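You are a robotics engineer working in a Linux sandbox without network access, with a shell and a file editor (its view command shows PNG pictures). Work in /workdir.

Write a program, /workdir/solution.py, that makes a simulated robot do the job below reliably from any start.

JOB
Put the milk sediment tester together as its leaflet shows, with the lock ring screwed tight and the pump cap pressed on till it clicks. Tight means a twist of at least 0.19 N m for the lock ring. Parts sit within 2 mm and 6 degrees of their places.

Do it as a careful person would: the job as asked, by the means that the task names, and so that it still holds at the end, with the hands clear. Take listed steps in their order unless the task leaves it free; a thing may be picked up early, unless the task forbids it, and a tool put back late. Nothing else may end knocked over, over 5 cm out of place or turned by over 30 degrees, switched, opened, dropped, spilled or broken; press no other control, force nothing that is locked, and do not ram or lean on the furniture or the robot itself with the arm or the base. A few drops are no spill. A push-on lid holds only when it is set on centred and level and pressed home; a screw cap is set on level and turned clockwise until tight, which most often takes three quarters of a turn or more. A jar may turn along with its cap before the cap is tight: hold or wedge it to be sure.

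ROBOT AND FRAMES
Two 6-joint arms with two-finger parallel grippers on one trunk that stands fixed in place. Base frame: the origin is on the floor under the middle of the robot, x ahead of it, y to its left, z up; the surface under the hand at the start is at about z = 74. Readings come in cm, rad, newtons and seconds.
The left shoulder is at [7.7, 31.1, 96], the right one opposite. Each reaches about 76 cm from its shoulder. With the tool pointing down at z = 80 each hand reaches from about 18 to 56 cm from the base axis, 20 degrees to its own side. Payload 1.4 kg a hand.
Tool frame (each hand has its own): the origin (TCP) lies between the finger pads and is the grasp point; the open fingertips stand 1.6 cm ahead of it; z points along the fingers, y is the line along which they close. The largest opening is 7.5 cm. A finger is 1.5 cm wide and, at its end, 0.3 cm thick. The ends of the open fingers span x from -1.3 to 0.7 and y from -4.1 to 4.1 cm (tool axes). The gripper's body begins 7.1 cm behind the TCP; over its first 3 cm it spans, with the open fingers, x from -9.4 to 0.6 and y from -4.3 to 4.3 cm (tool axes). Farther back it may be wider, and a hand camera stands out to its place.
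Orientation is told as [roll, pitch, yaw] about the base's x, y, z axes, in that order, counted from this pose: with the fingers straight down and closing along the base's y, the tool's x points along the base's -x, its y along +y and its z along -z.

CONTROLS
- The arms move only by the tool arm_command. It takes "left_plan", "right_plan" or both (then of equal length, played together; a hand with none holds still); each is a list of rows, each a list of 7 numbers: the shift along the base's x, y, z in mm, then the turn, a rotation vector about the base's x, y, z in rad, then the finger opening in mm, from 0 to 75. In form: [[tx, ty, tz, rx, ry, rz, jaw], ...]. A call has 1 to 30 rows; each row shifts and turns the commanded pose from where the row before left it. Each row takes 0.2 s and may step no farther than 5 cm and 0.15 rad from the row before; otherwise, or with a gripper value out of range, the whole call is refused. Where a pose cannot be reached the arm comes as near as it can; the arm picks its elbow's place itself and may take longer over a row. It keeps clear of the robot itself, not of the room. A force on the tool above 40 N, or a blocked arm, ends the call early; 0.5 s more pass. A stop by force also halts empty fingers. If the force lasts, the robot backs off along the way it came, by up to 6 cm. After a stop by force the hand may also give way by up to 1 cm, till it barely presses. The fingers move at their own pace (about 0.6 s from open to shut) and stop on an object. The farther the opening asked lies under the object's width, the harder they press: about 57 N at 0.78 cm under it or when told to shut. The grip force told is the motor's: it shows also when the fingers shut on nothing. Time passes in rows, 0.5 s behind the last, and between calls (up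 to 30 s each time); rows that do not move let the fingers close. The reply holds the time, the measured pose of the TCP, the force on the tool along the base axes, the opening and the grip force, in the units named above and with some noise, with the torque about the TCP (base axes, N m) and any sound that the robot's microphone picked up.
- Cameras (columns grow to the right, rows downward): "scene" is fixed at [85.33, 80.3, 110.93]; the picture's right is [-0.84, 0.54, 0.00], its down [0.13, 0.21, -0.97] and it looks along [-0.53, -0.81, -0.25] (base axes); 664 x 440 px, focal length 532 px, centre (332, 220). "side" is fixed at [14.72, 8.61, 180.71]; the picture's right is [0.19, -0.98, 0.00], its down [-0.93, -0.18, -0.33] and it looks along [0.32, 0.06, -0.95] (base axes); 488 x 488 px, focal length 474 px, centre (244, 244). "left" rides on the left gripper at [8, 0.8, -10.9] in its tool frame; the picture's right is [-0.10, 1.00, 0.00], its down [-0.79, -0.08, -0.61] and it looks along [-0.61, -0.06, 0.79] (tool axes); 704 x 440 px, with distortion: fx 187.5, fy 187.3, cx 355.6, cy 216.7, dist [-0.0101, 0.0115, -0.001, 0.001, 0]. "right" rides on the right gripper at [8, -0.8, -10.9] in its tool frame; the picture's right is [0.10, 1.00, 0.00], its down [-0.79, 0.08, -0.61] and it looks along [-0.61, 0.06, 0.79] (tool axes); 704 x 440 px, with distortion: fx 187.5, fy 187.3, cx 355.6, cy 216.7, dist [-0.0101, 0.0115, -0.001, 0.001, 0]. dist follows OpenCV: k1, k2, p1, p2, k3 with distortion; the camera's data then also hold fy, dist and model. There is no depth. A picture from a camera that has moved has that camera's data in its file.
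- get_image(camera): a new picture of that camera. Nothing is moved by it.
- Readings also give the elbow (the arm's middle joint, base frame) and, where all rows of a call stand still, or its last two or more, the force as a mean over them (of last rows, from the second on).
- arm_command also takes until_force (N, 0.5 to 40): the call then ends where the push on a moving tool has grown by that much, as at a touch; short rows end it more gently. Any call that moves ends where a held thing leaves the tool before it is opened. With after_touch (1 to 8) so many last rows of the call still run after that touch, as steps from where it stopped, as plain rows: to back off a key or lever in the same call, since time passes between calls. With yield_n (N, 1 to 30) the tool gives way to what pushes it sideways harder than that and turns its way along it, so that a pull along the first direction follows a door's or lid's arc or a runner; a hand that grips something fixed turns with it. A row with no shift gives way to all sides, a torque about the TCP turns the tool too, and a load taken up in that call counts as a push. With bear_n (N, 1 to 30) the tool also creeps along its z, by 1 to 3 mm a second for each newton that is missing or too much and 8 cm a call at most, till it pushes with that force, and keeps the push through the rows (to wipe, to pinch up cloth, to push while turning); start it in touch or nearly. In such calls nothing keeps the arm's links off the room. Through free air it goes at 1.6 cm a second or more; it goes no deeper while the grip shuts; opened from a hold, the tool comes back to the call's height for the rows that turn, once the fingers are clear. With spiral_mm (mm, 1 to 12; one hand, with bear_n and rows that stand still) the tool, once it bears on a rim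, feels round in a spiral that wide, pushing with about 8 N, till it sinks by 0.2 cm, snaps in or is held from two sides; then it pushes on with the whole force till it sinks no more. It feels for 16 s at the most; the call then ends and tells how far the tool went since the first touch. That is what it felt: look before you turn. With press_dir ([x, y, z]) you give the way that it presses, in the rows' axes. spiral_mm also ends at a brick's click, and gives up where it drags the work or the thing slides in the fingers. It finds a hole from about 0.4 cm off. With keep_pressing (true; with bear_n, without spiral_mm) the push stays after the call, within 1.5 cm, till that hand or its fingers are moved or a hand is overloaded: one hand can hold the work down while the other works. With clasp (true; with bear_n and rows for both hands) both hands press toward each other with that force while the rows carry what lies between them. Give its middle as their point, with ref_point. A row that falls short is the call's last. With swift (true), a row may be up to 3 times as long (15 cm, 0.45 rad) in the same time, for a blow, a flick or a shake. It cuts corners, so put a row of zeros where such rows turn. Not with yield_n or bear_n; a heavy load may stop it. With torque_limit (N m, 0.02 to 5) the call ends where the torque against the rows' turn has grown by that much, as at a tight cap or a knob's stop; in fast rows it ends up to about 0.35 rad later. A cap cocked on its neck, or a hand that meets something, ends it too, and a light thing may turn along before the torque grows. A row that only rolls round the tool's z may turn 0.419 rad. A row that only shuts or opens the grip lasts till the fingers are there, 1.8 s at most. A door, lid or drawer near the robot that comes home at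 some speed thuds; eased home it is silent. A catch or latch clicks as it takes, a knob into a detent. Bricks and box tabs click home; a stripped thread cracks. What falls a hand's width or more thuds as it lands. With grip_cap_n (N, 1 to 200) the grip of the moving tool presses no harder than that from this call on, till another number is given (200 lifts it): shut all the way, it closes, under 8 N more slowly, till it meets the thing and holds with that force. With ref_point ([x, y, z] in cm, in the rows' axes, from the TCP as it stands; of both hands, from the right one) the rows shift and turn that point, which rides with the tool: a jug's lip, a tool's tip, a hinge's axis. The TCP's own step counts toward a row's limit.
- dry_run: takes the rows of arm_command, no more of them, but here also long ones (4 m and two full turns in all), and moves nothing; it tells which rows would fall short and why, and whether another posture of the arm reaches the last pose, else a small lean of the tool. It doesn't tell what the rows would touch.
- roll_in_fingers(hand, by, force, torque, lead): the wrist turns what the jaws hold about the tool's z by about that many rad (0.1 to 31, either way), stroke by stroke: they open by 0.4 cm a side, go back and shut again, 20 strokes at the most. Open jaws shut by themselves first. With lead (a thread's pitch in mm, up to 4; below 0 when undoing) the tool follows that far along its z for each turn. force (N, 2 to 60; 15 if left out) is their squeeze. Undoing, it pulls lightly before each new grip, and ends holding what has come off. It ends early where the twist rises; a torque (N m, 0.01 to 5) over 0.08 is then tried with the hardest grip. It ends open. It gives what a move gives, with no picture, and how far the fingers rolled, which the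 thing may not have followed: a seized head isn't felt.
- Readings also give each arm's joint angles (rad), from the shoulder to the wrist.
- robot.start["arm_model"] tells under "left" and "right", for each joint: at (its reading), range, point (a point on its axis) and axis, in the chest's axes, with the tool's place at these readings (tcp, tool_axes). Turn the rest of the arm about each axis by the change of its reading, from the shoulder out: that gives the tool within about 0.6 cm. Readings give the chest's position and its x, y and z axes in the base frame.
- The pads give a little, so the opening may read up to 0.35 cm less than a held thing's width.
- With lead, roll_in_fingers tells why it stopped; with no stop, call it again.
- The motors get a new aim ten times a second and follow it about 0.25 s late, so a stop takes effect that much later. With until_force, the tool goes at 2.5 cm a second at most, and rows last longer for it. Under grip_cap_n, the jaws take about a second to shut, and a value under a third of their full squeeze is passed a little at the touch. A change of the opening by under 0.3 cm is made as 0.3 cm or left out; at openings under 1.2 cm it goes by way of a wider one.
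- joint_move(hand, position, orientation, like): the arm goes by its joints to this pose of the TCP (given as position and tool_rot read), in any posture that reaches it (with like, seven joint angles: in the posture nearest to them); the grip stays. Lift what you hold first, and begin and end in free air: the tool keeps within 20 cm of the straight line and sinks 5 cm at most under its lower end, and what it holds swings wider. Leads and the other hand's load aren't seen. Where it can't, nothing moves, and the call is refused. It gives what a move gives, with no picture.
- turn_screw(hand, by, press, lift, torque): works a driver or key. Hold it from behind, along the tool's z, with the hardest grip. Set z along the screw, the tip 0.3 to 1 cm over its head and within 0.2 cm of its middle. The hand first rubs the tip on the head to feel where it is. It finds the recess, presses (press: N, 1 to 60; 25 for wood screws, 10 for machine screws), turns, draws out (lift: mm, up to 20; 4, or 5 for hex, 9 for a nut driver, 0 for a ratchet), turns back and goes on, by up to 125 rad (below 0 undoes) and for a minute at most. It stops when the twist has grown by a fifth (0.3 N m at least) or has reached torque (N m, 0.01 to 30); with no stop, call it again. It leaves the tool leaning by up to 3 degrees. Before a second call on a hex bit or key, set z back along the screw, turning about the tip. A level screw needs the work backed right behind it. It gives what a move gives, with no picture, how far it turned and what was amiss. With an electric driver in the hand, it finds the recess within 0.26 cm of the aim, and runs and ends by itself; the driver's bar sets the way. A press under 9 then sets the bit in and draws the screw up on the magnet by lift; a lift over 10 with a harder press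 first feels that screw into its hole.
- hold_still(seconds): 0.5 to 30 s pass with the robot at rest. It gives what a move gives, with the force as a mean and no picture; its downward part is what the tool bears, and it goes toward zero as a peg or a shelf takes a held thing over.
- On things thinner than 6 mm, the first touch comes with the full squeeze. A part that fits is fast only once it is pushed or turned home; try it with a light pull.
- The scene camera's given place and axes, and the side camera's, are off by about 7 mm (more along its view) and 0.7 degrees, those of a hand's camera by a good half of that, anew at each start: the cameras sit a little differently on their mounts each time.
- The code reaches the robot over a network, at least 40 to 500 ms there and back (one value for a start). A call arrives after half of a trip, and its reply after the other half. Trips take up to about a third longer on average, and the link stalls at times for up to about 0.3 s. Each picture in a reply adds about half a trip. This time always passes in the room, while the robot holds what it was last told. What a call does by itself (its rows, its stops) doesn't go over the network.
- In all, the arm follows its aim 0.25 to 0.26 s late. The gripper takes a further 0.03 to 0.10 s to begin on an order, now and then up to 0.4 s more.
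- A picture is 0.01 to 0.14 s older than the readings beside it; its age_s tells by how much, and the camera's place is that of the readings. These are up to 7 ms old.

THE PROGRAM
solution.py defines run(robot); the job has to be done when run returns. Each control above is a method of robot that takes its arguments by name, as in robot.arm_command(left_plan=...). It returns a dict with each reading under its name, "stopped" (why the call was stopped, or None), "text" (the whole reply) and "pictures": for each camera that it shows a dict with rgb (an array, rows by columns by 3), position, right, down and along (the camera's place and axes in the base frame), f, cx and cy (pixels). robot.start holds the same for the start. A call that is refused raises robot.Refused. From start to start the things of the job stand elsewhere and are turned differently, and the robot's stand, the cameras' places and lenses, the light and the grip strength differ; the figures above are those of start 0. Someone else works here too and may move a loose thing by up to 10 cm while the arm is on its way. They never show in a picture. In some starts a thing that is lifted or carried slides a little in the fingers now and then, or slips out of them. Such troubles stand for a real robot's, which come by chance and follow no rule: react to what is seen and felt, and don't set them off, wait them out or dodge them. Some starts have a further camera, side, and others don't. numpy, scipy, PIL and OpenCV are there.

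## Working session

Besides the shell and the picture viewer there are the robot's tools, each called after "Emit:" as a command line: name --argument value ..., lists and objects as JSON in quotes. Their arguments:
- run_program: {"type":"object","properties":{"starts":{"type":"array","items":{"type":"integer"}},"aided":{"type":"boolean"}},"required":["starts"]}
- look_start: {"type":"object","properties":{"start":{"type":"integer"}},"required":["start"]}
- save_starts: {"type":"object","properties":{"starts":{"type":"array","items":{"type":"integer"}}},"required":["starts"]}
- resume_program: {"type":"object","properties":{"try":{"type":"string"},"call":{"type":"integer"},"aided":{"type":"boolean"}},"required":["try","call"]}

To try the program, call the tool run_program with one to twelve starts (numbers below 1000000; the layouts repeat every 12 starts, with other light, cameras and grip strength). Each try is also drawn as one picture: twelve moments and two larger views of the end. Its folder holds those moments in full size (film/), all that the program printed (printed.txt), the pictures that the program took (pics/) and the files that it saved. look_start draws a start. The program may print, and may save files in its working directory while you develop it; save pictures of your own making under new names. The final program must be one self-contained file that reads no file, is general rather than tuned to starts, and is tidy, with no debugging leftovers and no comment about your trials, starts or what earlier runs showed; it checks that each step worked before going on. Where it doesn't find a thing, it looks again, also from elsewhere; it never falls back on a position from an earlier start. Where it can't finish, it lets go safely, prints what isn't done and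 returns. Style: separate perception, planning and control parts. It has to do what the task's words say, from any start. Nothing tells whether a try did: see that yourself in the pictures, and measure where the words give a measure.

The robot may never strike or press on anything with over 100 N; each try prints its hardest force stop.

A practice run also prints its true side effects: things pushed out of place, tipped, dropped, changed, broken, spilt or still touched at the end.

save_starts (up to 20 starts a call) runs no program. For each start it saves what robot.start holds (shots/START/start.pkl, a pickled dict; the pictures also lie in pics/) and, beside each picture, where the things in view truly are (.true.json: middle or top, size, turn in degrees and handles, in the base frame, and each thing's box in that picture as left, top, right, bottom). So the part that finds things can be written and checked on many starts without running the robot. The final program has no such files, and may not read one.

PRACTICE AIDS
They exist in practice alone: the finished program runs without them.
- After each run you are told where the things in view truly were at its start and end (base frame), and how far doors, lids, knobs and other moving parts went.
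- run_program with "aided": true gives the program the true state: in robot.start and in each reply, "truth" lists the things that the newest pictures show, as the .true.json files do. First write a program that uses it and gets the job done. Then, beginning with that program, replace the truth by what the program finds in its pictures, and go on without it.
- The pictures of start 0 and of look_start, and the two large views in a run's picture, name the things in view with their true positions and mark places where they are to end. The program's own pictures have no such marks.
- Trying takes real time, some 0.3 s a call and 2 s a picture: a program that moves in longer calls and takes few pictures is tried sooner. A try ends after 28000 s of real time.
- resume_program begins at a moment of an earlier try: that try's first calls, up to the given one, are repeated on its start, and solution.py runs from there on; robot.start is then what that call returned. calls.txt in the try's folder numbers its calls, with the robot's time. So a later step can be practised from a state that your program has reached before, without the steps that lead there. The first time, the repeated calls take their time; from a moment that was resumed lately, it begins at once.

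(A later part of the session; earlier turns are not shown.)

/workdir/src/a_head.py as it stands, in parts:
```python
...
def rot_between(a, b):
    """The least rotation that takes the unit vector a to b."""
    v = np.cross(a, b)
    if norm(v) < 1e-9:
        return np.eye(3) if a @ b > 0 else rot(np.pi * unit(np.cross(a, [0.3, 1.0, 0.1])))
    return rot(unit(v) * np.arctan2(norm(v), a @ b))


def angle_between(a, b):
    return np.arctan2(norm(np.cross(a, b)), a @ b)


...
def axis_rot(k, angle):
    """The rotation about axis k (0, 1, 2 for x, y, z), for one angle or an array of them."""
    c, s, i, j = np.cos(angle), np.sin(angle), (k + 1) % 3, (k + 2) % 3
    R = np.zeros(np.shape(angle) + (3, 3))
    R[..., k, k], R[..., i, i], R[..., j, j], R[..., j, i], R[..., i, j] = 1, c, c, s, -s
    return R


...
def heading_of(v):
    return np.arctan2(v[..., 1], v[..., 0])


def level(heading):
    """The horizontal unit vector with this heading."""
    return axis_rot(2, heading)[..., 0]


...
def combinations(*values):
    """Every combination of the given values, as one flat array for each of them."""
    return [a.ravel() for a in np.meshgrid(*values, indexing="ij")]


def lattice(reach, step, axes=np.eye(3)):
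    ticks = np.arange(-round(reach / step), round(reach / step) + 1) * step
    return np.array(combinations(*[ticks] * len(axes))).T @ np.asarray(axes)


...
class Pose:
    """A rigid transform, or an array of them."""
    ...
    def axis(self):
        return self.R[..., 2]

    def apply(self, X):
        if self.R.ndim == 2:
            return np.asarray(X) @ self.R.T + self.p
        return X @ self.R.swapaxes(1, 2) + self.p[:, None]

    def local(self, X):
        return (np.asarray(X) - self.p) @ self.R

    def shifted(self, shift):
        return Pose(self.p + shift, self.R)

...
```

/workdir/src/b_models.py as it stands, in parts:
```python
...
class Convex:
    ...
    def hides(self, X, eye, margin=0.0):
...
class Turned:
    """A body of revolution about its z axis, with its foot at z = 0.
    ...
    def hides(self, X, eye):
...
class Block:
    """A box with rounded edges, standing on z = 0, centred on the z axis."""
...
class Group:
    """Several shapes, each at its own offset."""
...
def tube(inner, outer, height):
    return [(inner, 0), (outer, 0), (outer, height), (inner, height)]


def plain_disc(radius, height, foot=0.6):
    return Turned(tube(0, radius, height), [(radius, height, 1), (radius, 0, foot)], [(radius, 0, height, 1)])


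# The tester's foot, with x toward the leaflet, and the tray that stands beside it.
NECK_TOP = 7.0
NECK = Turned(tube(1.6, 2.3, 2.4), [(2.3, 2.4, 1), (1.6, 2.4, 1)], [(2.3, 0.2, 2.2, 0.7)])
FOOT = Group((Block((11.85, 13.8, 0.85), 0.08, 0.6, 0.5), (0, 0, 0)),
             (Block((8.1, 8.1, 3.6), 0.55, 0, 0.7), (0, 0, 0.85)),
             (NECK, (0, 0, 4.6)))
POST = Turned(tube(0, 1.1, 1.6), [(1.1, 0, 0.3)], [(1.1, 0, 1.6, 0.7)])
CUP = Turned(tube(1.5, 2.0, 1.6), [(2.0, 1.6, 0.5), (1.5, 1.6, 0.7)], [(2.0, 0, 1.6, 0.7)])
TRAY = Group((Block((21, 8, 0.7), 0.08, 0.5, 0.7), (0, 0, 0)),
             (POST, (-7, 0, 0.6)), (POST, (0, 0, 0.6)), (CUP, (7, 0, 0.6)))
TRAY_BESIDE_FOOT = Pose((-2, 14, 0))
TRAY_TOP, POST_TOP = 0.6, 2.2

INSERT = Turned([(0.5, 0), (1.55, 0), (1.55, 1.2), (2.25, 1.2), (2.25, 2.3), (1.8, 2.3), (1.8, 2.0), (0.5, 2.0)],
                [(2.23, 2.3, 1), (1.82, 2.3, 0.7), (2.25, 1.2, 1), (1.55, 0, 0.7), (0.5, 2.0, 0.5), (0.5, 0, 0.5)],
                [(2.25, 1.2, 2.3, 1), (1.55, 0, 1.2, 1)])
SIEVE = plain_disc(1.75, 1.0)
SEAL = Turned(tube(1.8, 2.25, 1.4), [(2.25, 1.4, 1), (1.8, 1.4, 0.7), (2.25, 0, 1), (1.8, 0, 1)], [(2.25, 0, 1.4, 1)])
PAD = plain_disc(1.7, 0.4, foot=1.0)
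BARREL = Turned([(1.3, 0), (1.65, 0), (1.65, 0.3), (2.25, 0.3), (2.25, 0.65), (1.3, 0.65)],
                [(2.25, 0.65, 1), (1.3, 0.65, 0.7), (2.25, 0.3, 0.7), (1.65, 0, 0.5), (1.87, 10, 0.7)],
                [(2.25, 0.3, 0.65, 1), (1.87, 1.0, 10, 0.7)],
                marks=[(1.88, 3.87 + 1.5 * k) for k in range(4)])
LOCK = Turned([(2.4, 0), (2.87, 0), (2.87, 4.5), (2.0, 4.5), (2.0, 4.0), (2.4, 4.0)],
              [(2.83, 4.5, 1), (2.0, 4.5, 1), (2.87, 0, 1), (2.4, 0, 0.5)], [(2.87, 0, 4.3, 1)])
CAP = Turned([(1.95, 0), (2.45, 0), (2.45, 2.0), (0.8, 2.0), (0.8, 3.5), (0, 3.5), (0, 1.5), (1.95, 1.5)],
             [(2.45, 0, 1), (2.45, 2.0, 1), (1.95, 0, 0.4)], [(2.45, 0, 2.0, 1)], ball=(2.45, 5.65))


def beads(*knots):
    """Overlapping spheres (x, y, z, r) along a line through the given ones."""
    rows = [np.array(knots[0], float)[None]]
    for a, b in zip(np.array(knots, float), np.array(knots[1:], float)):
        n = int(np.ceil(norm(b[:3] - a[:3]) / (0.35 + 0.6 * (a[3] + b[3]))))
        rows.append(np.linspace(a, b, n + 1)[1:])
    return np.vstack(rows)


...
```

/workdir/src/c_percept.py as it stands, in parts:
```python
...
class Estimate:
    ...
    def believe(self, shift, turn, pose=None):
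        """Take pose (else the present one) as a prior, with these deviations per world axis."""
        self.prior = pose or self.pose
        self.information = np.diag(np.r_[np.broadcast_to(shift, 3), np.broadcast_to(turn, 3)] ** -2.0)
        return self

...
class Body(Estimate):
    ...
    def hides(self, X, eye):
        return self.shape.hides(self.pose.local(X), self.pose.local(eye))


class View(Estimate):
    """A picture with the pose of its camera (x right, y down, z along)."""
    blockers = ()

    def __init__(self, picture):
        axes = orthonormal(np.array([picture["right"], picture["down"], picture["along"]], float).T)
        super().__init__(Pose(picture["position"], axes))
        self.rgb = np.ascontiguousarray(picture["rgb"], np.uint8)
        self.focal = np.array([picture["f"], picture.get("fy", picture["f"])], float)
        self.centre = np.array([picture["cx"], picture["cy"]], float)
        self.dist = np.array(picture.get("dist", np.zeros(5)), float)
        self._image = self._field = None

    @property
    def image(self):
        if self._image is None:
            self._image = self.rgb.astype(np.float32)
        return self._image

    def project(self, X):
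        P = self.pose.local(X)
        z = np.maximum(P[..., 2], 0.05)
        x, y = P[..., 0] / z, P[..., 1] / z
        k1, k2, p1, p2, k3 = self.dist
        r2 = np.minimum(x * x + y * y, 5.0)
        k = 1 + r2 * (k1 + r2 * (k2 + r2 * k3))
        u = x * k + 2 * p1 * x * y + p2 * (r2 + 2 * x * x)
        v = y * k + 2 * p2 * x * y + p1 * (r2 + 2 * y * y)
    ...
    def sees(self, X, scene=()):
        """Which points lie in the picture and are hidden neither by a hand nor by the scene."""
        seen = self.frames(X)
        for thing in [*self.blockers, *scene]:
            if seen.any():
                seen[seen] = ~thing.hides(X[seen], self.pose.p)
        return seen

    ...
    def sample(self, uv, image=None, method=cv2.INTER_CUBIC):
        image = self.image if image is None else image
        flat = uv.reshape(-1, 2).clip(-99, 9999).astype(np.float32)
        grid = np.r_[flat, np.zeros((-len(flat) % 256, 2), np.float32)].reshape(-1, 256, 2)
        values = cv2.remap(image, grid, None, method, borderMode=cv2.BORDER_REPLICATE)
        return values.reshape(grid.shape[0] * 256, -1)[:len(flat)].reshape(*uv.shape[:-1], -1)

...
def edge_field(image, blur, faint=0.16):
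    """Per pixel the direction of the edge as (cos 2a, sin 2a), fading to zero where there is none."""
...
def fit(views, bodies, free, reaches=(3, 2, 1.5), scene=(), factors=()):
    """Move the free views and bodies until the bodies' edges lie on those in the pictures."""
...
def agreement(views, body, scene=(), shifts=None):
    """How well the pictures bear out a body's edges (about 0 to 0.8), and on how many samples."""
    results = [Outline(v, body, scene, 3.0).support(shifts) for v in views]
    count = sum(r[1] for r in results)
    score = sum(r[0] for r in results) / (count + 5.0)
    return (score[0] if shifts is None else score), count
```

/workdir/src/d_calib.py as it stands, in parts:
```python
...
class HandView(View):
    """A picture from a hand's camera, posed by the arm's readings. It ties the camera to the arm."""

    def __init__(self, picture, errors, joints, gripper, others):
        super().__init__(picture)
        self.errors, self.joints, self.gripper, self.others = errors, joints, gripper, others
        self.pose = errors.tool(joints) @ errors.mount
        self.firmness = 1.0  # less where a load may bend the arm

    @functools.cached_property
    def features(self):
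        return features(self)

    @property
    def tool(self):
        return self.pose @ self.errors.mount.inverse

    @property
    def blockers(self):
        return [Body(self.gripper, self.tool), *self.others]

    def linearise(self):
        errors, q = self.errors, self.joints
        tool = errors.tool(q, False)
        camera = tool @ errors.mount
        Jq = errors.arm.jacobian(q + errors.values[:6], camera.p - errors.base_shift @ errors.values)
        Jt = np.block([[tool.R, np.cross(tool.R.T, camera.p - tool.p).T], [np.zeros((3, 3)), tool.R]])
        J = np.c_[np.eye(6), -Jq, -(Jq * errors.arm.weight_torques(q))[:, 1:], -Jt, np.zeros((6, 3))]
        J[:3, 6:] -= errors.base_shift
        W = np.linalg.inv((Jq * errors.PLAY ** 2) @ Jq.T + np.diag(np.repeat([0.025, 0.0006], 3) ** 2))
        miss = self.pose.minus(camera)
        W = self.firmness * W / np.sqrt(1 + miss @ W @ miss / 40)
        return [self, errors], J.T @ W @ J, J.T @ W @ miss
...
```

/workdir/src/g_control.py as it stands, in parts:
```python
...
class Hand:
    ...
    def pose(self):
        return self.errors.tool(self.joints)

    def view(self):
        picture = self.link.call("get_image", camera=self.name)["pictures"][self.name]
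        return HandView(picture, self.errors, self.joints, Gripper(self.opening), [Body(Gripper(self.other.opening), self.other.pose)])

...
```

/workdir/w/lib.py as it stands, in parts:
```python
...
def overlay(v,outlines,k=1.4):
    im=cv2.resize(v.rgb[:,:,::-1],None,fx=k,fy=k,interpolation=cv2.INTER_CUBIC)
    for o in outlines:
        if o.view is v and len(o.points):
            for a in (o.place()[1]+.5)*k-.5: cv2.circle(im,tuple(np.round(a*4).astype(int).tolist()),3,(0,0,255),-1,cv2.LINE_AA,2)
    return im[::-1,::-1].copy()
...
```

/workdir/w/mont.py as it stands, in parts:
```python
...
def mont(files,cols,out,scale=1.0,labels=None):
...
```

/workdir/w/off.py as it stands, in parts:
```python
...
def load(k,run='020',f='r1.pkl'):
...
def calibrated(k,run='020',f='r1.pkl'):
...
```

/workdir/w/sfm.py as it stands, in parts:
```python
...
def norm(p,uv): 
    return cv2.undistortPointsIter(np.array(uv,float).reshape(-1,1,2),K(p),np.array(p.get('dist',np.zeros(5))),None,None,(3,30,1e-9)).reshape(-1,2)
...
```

```bash
cd /workdir; python - <<'E'
s=open('src/b_models.py').read()
i=s.index("# The tester's foot, with x");j=s.index('def beads')
s=s[:i]+'''# The tester's foot, with x toward the leaflet, and the tray that stands beside it.
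NECK_TOP = 7.0
NECK = Turned(tube(1.6, 2.33, 2.4), [(2.34, 2.4, 1), (1.58, 2.4, 1)], [(2.33, 0.2, 2.2, 0.7)])
FOOT = Group((Block((11.85, 13.8, 0.83), 0.1, 0.25, 0.4), (0, 0, 0)),
             (Block((8.18, 8.18, 3.58), 0.6, 0, 0.7), (0, 0, 0.83)),
             (NECK, (0, 0, 4.6)))
POST = Turned(tube(0, 1.1, 1.6), [(1.1, 0, 0.3)], [(1.1, 0, 1.6, 0.7)])
CUP = Turned(tube(1.5, 2.0, 1.6), [(2.0, 1.6, 0.5), (1.5, 1.6, 0.5)], [(2.0, 0, 1.6, 0.7)])
TRAY = Group((Block((21, 8.05, 0.65), 0.08, 0.5, 0.7), (0, 0, 0.03)),
             (POST, (-7, 0, 0.6)), (POST, (0, 0, 0.6)), (CUP, (7, 0, 0.6)))
TRAY_BESIDE_FOOT = Pose((-2, 14, 0))

INSERT = Turned([(0.5, 0), (1.55, 0), (1.55, 1.2), (2.25, 1.2), (2.25, 2.3), (1.8, 2.3), (1.8, 1.9), (0.5, 1.9)],
                [(2.24, 2.3, 1), (1.83, 2.27, 0.6), (2.25, 1.2, 1), (1.55, 0.03, 0.7), (0.5, 1.9, 0.5), (0.5, 0, 0.5)],
                [(2.24, 1.2, 2.3, 1), (1.55, 0, 1.2, 1)])
SIEVE = plain_disc(1.76, 1.0)
SEAL = Turned(tube(1.8, 2.25, 1.4), [(2.24, 1.36, 1), (1.8, 1.38, 0.7), (2.24, 0.04, 1), (1.8, 0.04, 1)], [(2.25, 0, 1.4, 1)])
PAD = plain_disc(1.7, 0.4)
BARREL = Turned([(1.3, 0), (1.65, 0), (1.65, 0.3), (2.25, 0.3), (2.25, 0.65), (1.3, 0.65)],
                [(2.24, 0.65, 1), (1.3, 0.66, 0.8), (2.23, 0.34, 0.5), (1.65, 0, 0.4), (1.87, 9.98, 0.7)],
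                [(2.25, 0.3, 0.65, 1), (1.87, 1.0, 10, 0.6)],
                marks=[(1.88, 3.87 + 1.5 * k) for k in range(4)])
LOCK = Turned([(2.4, 0), (2.88, 0), (2.88, 4.5), (1.96, 4.5), (1.96, 4.0), (2.4, 4.0)],
              [(2.85, 4.5, 1), (1.95, 4.5, 1), (2.88, 0.03, 1), (2.42, 0, 0.5)], [(2.89, 0, 4.3, 1)])
CAP = Turned([(1.95, 0), (2.43, 0), (2.43, 2.0), (0.8, 2.0), (0.8, 3.5), (0, 3.5), (0, 1.2), (1.95, 1.2)],
             [(2.43, 0, 1), (2.42, 2.0, 0.8), (1.97, 0, 0.3)], [(2.42, 0, 2.0, 1)], ball=(2.45, 5.63))


'''+s[j:]
open('src/b_models.py','w').write(s)
E
cat > src/e_find.py <<'E'


# ======================================================================================
# Perception: finding the foot and the parts
# ======================================================================================

class Colour:
    """A colour as logarithms of red/green, blue/green and brightness, each relative to the bench's."""

    def __init__(self, usual, spread):
        self.usual, self.spread = np.array(usual), np.array(spread)

    def likeness(self, view, X):
        rgb = (view.sample(view.project(X), method=cv2.INTER_LINEAR) + 1) / view.bench_colour
        found = np.log(np.stack([rgb[..., 0] / rgb[..., 1], rgb[..., 2] / rgb[..., 1], rgb.mean(-1)], -1))
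        return np.exp(-0.125 * (((found - self.usual) / self.spread) ** 2).sum(-1) ** 2)

    def votes(self, views, X, scene=()):
        """How alike the views that see each point find it, from 0 to 1."""
        seen = np.array([view.sees(X, scene) for view in views])
        return (np.array([self.likeness(view, X) for view in views]) * seen).sum(0) / (seen.sum(0) + 0.5)


TEAL = Colour((-0.42, 0.14, -0.55), (0.2, 0.08, 0.5))
WHITE = Colour((0.17, 0.09, 0.45), (0.06, 0.05, 0.24))
CREAM = Colour((0.2, -0.02, 0.53), (0.06, 0.045, 0.18))
BLUE = Colour((-0.45, 0.92, -0.7), (0.45, 0.35, 0.7))
BRASS = Colour((0.32, -1.25, -0.6), (0.17, 0.55, 0.9))
RED = Colour((1.15, -0.1, -0.5), (0.3, 0.2, 0.6))


def spread_axes(tilts, count):
    """Directions at these tilts from upright, count of them for each."""
    tilt, heading = combinations(deg(tilts), np.arange(count) * 2 * np.pi / count)
    return level(heading) * np.sin(tilt)[:, None] + np.outer(np.cos(tilt), UP)


class Part(Body):
    """A loose part of the tester. Its colour shows best on the circle core = (r, z)."""

    def __init__(self, name, shape, colour, core, usual_axes, clarity, seat, grip):
        super().__init__(shape, None)
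        self.name, self.colour, self.core, self.usual_axes = name, colour, core, usual_axes
        self.clarity = clarity  # the agreement that its edges usually reach
        self.seat = seat  # how high over the bench its foot is in the finished tester
        self.grip = grip
        self.probes = core[0] * level(np.arange(12) * np.pi / 6) + core[1] * UP
        self.symmetric = shape in (SIEVE, SEAL, PAD)

    @property
    def middle(self):
        return self.pose.apply(UP * self.shape.height / 2)

    def posed(self, core_middle, axis):
        return Body(self.shape, Pose(core_middle - self.core[1] * axis, rot_between(UP, axis)))

    def merit(self, views, body, scene):
        """How well the pictures bear out that the part is this body: about 1 if so, under 0.5 if not."""
        edges = agreement(views, body, scene)[0] / self.clarity
        colour = self.colour.votes(views, body.pose.apply(self.probes), scene).mean()
        return min(edges, 1.2) * min(0.3 + 2.5 * colour, 1)


def lowest(body):
    """The height of a turned body's lowest point."""
    rims = np.array([(r, z) for r, *ends in body.shape.drums for z in ends])
    rise = body.pose.axis[2]
    heights = rims[:, 1] * rise - rims[:, 0] * np.sqrt(max(1 - rise ** 2, 0))
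    if body.shape.ball:
        heights = np.append(heights, body.shape.ball[1] * rise - body.shape.ball[0])
    return body.pose.p[2] + heights.min()


def colour_spots(views, colour, radius, area, heights, scene, count):
    """The most likely middles of a patch of this colour. area: (pose, half sizes) of a level rectangle."""
    step, (frame, half) = 0.4, area
    ticks = [np.arange(-h, h + step, step) for h in half]
    flat = frame.apply(np.c_[np.array(combinations(*ticks)).T, np.zeros(len(ticks[0]) * len(ticks[1]))]) * (1, 1, 0)
    seen = np.array([view.sees(flat + UP * np.mean(heights)) for view in views])
    spots = []
    for z in heights:
        X = flat + UP * z
        votes = (np.array([colour.likeness(view, X) for view in views]) * seen).sum(0) / (seen.sum(0) + 1)
        votes[np.min([body.gap(X) for body in scene] + [np.ones(len(X))], 0) < 0.1] = 0
        votes = (votes ** 2).reshape(len(ticks[0]), -1)
        merit = cv2.GaussianBlur(votes, (0, 0), 0.7 * radius / step) - cv2.GaussianBlur(votes, (0, 0), 2 * radius / step)
        peaks = np.flatnonzero((merit >= cv2.dilate(merit, np.ones((5, 5)))) & (merit > 0.002))
        spots += [(merit.flat[k], X[k]) for k in peaks]
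    chosen = []
    for _, spot in sorted(spots, key=lambda s: -s[0]):
        if len(chosen) < count and all(norm(spot - other) > radius + 0.5 for other in chosen):
            chosen.append(spot)
    return chosen


def best_views(views, point, scene, count):
    """The views that show the surroundings of a point largest and clearest."""
    X = point + lattice(1.5, 1.5)
    worth = np.array([view.sees(X, scene).mean() ** 2 / norm(view.pose.p - point) for view in views])
    return [views[k] for k in np.argsort(-worth)[:count] if worth[k] > 0]


def slide_to_best(views, bodies, shifts, scene=()):
    """Move each body by the shift at which the pictures agree most with it; gives the best bodies first."""
    scores = []
    for body in bodies:
        score = agreement(views, body, scene, shifts)[0]
        body.pose = body.pose.shifted(shifts[score.argmax()])
        scores.append(score.max())
    return [bodies[k] for k in np.argsort(scores)[::-1]]


def find_foot(views):
    """The tester's foot and its tray, or None."""
    found, flat = [], np.eye(3)[:2]
    for spot in colour_spots(views, TEAL, 3.5, (Pose((52, 0, 0)), (26, 40)), [BENCH + 3], (), 3):
        near = best_views(views, spot, (), 8)
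        turns = heading_of(spot) + deg(np.arange(-90, 90, 5))
        guesses = [Body(FOOT, Pose((*spot[:2], BENCH), axis_rot(2, turn))) for turn in turns]
        for foot in slide_to_best(near, guesses, lattice(2.1, 0.3, flat))[:3]:
            fit(near, [foot], [foot.believe(1, (0.01, 0.01, 0.1))], (4, 3, 2))
            found.append((agreement(near, foot)[0], foot))
    score, foot = max(found, key=lambda f: f[0], default=(0, None))
    if score < 0.4:
        return None
    sides = [Body(TRAY, foot.pose @ Pose(R=axis_rot(2, turn)) @ TRAY_BESIDE_FOOT) for turn in (0, np.pi)]
    tray = slide_to_best(views, sides, lattice(2.1, 0.3, flat), [foot])[0]
    fit(views, [tray], [tray.believe(1, (0.01, 0.01, 0.1))], (3, 2), [foot])
    foot.pose = foot.pose @ Pose(R=axis_rot(2, np.pi * sides.index(tray)))
    return foot, tray


def find_part(part, views, area, scene, heights=None):
    """Search the area for the part, first in its usual attitude and then in any. Gives (merit, pose)."""
    anyhow = np.vstack([UP, spread_axes([25], 6), spread_axes([48, 68, 90], 12)])
    if not part.symmetric:
        anyhow = np.vstack([anyhow, -anyhow[:-12]])
    usual = lowest(part.posed(np.zeros(3), part.usual_axes[0]))
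    heights = BENCH + np.array([-usual, 2.4] if heights is None else heights)
    spots = colour_spots(views, part.colour, part.core[0] + 0.4, area, heights, scene, 5)
    best = 0, None
    for axes, tried in ((part.usual_axes, spots), (anyhow, spots[:3])):
        for spot in tried:
            near = best_views(views, spot, scene, 6)
            guesses = slide_to_best(near, [part.posed(spot, axis) for axis in axes], lattice(1.05, 0.35), scene) if near else []
            for body in guesses[:3]:
                fit(near, [body], [body.believe(1, 0.15)], (3, 2, 1.5), scene)
                if lowest(body) > BENCH - 0.5:
                    best = max(best, (part.merit(near, body, scene), body.pose), key=lambda b: b[0])
            if best[0] > 0.85:
                return best
    return best
E
python - <<'E'
s=open('/workdir/src/c_percept.py').read()
s=s.replace('''        return self.shape.hides(self.pose.local(X), self.pose.local(eye))

''','''        return self.shape.hides(self.pose.local(X), self.pose.local(eye))

    def gap(self, X):
        return self.shape.gap(self.pose.local(X))

''')
s=s.replace('''        self._image = self._field = None

    @property
    def image(self):
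        if self._image is None:
            self._image = self.rgb.astype(np.float32)
        return self._image
''','''
    @functools.cached_property
    def image(self):
        return self.rgb.astype(np.float32)

    @functools.cached_property
    def field(self):
        return edge_field(self.image, 0.9)

    @functools.cached_property
    def bench_colour(self):
        X = lattice(1, 0.05, [(14, 0, 0), (0, 36, 0)]) + (47, -4, BENCH)
        colours = self.sample(self.project(X[self.sees(X)]), method=cv2.INTER_LINEAR) if self.sees(X).any() else self.image[0]
        green = colours[:, 1] > 1.05 * np.maximum(colours[:, 0], colours[:, 2])
        return np.median(colours[green] if green.sum() > 20 else colours, 0) + 1
''')
s=s.replace('''
    @property
    def field(self):
        if self._field is None:
            self._field = edge_field(self.image, 0.9)
        return self._field
''','')
open('/workdir/src/c_percept.py','w').write(s)
E
cat > w/t15.py <<'E'
from off import *
def parts():
    up=[UP]
    return [Part('pump cap',CAP,RED,(1.5,5.63),spread_axes([90],24),0.62,18.0,40),Part('lock ring',LOCK,BRASS,(2.5,2.5),up,0.78,6.05,20),Part('seal ring',SEAL,BLUE,(2.03,.7),up,0.68,8.1,3),
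     Part('filter pad',PAD,CREAM,(1,.25),up,0.85,8.7,1),Part('drain insert',INSERT,WHITE,(1.6,1.8),up,0.57,5.8,8),Part('tester barrel',BARREL,WHITE,(1.8,.5),up,0.32,9.1,10),Part('sieve disc',SIEVE,WHITE,(1,.6),up,0.6,7.7,5)]
for k in map(int,sys.argv[1:]):
    E_,views,T,M,start=calibrated(k);t=time.time()
    foot,tray=find_foot(views);scene=[foot,tray];s0=agreement(views,foot)[0]
    for b in scene: b.believe([5,5,0.02],[0.001,0.001,0.1],Pose((*b.pose.p[:2],BENCH),axis_rot(2,heading_of(b.pose.R[:,0]))))
    fit(views,scene,[*views,*E_,*scene],(3,2,2,1.5),factors=[*M,*views])
    print(k,'foot',foot.pose.p,np.degrees(heading_of(foot.pose.R[:,0])).round(1),'%.2f'%s0,foot.pose.local(tray.pose.p),'%.1fs'%(time.time()-t));o=[]
    for p in parts():
        t=time.time();m,p.pose=find_part(p,views,(foot.pose@Pose((-2,0,0)),(22,39)),scene)
        if p.pose is None: o.append(p.name[:4]+' NONE');continue
        scene.append(p);o.append('%s %.2f %s t%.0f/%d %.1fs'%(p.name[:4],m,np.round((p.middle-T[p.name]['centre'])*10).astype(int),np.degrees(angle_between(UP,p.pose.axis)),T[p.name]['tilt'],time.time()-t))
    print('  ',' | '.join(o))
E
cd w; rm cache/020_*; export OMP_NUM_THREADS=1 OPENBLAS_NUM_THREADS=1; python t15.py 0 2 4 6 8 10 > o1.txt & python t15.py 1 3 5 7 9 11 > o2.txt; wait; cat o1.txt o2.txt
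```

```text
0 foot [50.72 -1.54 73.99] -45.0 0.71 [-1.95 13.99  0.01] 10.8s
   pump 1.16 [-2 -1  0] t89/89 1.4s | lock 1.08 [-1 -1  0] t0/0 0.8s | seal 1.12 [-1 -2  0] t1/0 0.7s | filt 0.98 [-1 -2 -1] t4/0 0.8s | drai 1.05 [-1 -1 -1] t0/0 0.7s | test 0.30 [246 258  14] t0/0 10.6s | siev 0.91 [-1 -2 -1] t1/0 1.0s
2 foot [51.89 -5.05 74.01] -0.1 0.56 [-1.91 14.11 -0.02] 8.6s
   pump 0.96 [-1  0  0] t89/89 1.7s | lock 1.08 [-1  0  0] t0/0 0.8s | seal 1.09 [ 1  1 -2] t0/0 0.8s | filt 1.03 [ 0  1 -1] t1/0 0.7s | drai 1.20 [0 1 0] t0/0 0.8s | test 0.71 [ -5 552  16] t0/0 12.9s | siev 1.03 [-127  112   -5] t3/49 0.9s
4 foot [51.88 -9.97 73.95] 0.1 0.67 [-1.96 13.99  0.1 ] 8.6s
   pump 1.03 [-3  1  0] t89/89 1.5s | lock 1.04 [-2  1  1] t0/0 0.7s | seal 1.10 [-1  0  0] t0/0 0.8s | filt 1.02 [-1  0 -1] t1/0 0.8s | drai 1.11 [-1  0  0] t1/0 0.8s | test 0.62 [ 37 335  16] t1/0 13.8s | siev 1.09 [-1  0  0] t2/0 0.8s
6 foot [ 46.89 -14.94  73.95] -0.0 0.70 [-1.97 13.98  0.09] 8.4s
   pump 1.03 [-1  1  0] t87/89 1.5s | lock 1.04 [0 1 0] t0/0 0.8s | seal 0.85 [ 1 -1 -2] t0/0 4.0s | filt 1.05 [-1  0  0] t1/0 0.7s | drai 0.99 [0 0 0] t1/0 0.7s | test 0.70 [160 347  16] t0/0 12.8s | siev 1.06 [ 67 143 -10] t1/0 0.6s
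8 foot [56.86 -5.11 73.95] -0.3 0.62 [-1.97 13.97  0.1 ] 7.9s
   pump 1.11 [-2  0  0] t89/89 1.6s | lock 1.01 [-1 -1  1] t1/0 0.8s | seal 1.04 [ 0 -2  0] t0/0 0.9s | filt 0.95 [ 0 -1 -1] t1/0 0.9s | drai 1.13 [-1 -1  1] t0/0 0.9s | test 1.20 [ 0 -1  1] t0/0 1.4s | siev 0.42 [-103   62   -8] t40/29 3.9s
10 foot [51.85 -0.06 73.95] -0.2 0.71 [-1.93 13.94  0.11] 8.4s
   pump 1.06 [-1  1  0] t89/89 1.7s | lock 1.06 [-3  1  0] t0/0 0.9s | seal 1.07 [ 0 -1  0] t0/0 0.9s | filt 1.02 [ 0  0 -1] t3/0 0.8s | drai 1.20 [0 0 1] t0/0 0.8s | test 0.76 [ 107 -377   17] t27/0 11.0s | siev 1.17 [ 0 -1  0] t48/49 2.2s
1 foot [51.84 -9.98 73.96] 0.2 0.70 [-1.88 13.94  0.07] 8.0s
   pump 1.19 [-1  1  1] t86/89 1.5s | lock 1.06 [-1  0  1] t0/0 0.8s | seal 1.05 [-1  0 -1] t1/0 0.7s | filt 1.04 [-1 -1 -1] t3/0 0.7s | drai 1.10 [-2  0  0] t2/0 0.7s | test 0.69 [ 93 371  17] t1/0 10.8s | siev 0.55 [222  94   0] t28/31 3.4s
3 foot [56.98 -4.86 73.95] -0.2 0.70 [-2.   13.97  0.1 ] 8.1s
   pump 1.00 [0 2 0] t89/89 1.4s | lock 1.05 [0 3 0] t0/0 0.8s | seal 1.08 [0 1 0] t0/0 0.8s | filt 1.03 [ 0  1 -1] t2/0 0.8s | drai 1.05 [0 2 0] t0/0 0.8s | test 0.73 [ 98 -53  17] t1/0 12.3s | siev 1.02 [0 1 0] t2/0 0.8s
5 foot [ 51.96 -10.    73.95] 0.1 0.70 [-1.98 13.99  0.11] 8.4s
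   pump 1.02 [0 1 1] t89/89 1.6s | lock 1.06 [0 0 1] t0/0 0.9s | seal 1.08 [-1  0  0] t0/0 0.8s | filt 1.01 [ 0  0 -1] t0/0 0.7s | drai 0.91 [-1  0  0] t1/0 0.8s | test 0.48 [-45 403  26] t1/0 11.0s | siev 1.00 [0 0 0] t1/0 0.7s
7 foot [ 51.84 -10.    73.97] -0.0 0.71 [-1.92 13.94  0.07] 8.5s
   pump 1.20 [-2  0  1] t86/89 1.4s | lock 1.03 [-2 -1  0] t0/0 0.8s | seal 1.11 [-1  0  0] t1/0 0.6s | filt 1.03 [-1  0 -1] t2/0 0.7s | drai 0.98 [ 0 -1 -1] t0/0 0.8s | test 0.64 [178 371  15] t0/0 11.6s | siev 1.08 [-1 -1  0] t2/0 0.8s
9 foot [51.9  -0.1  73.94] -0.2 0.73 [-1.99 13.99  0.13] 8.4s
   pump 0.99 [-1  0 -1] t89/89 1.6s | lock 1.07 [-1  0  0] t0/0 0.8s | seal 0.82 [-3 -1  0] t1/0 4.1s | filt 1.00 [ 0 -1 -1] t1/0 0.7s | drai 1.20 [ 0 -1  0] t1/0 0.7s | test 1.20 [-1 -1  1] t0/0 1.5s | siev 1.07 [ 0 -2  0] t2/0 0.9s
11 foot [51.92 -9.93 73.95] 0.1 0.66 [-1.93 13.93  0.1 ] 9.1s
   pump 0.94 [ 0  1 -1] t89/89 1.5s | lock 1.00 [-2  0  0] t0/0 0.8s | seal 1.08 [0 0 0] t0/0 0.7s | filt 1.04 [-1  0  0] t4/0 0.7s | drai 1.11 [0 1 0] t1/0 0.8s | test 0.72 [ 416 -118   14] t27/0 12.6s | siev 0.94 [ -45 -178   -6] t2/48 0.7s
```

```bash
cd /workdir/w; cat > t16.py <<'E'
from off import *
ims=[]
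for k in (0,1,8,2):
    E_,views,T,M,B=pickle.load(open(f'cache/fit_{k}.pkl','rb'))
    g=np.meshgrid(np.arange(20,-24,-.2),np.arange(39,-39,-.2),indexing='ij');P=B['foot'].pose.apply(np.stack([*g,0*g[0]],-1).reshape(-1,3))
    for z in (0.6,2.3):
        X=P+UP*z;seen=np.array([v.sees(X) for v in views]);L=np.array([WHITE.likeness(v,X) for v in views])
        a=((L*seen).sum(0)/(seen.sum(0)+1)).reshape(g[0].shape)
        im=np.dstack([a*255]*3).astype(np.uint8)
        for n in ('tester barrel','sieve disc','drain insert'):
            c=B['foot'].pose.local(T[n]['centre']);cv2.circle(im,(int((39-c[1])/.2),int((20-c[0])/.2)),16,(0,0,255),1)
        ims.append(im)
    ims.append(np.median([np.where(v.sees(P+UP*.6)[:,None],v.sample(v.project(P+UP*.6))/v.bench_colour*[110,130,115],np.nan) for v in views],0) if 0 else np.nan_to_num(np.nanmedian([np.where(v.sees(P+UP*.6)[:,None],v.sample(v.project(P+UP*.6))/v.bench_colour*[110,130,115],np.nan) for v in views],0)).clip(0,255).reshape(*g[0].shape,3)[:,:,::-1].astype(np.uint8))
mont(ims,3,'a.png',1.25)
E
python t16.py 2>/dev/null
```

```text
(no output)
```

View /workdir/w/a.png

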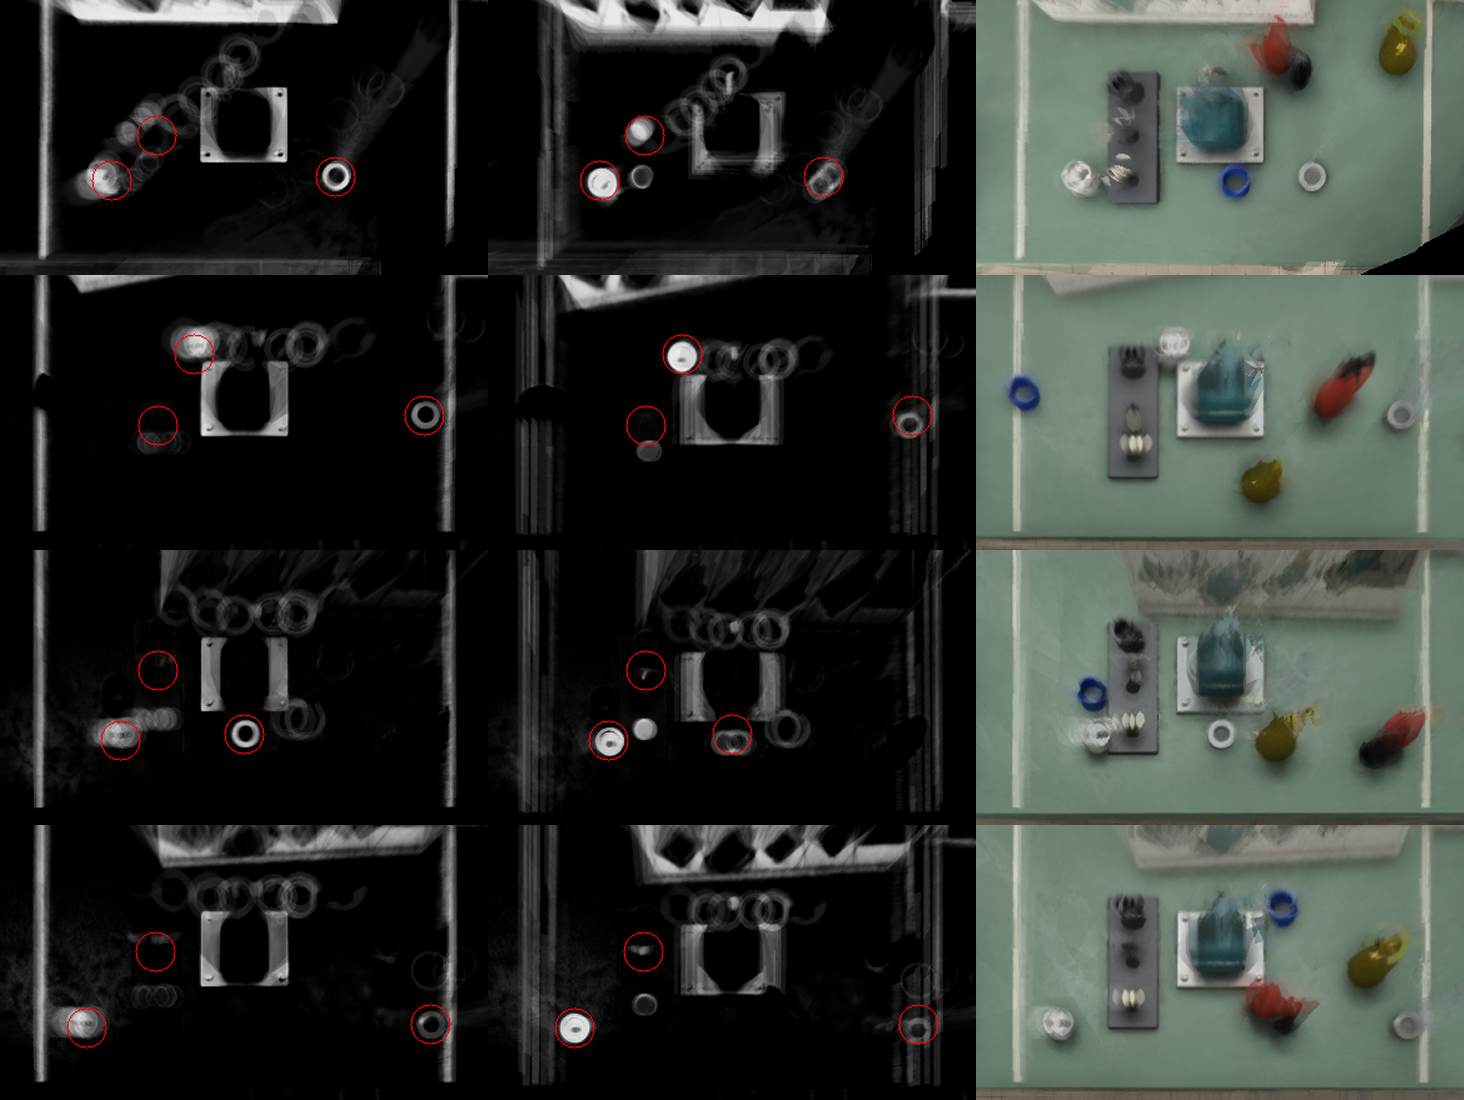

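```bash
cd /workdir/w; cat > t17.py <<'E'
from off import *
import json
for k in range(12):
    L={}
    for f in glob.glob(f'/workdir/shots/{k}/pics/*.true.json'):
        J=json.load(open(f));J=J if isinstance(J,list) else J.get('things',J)
        for t in J:
            if 'leaflet' in t['name']: L[tuple(t['centre'])]=t
    F=pickle.load(open(f'cache/fit_{k}.pkl','rb'))[4]['foot'].pose
    print(k,[(F.local(c).round(1).tolist(),t['size'],round(t['yaw']-np.degrees(heading_of(F.R[:,0]))),t.get('tilt'),t.get('foot_top_z')) for c,t in L.items()])
ims=[]
for k in (8,3,6,9):
    E_,views,T,M,B=pickle.load(open(f'cache/fit_{k}.pkl','rb'))
    ims+=[overlay(views[j],[],1.05) for j in (4,10)]
mont(ims,2,'a.png')
E
python t17.py
```

```text
0 []
1 []
2 []
3 []
4 []
5 []
6 []
7 []
8 []
9 []
10 []
11 []
```

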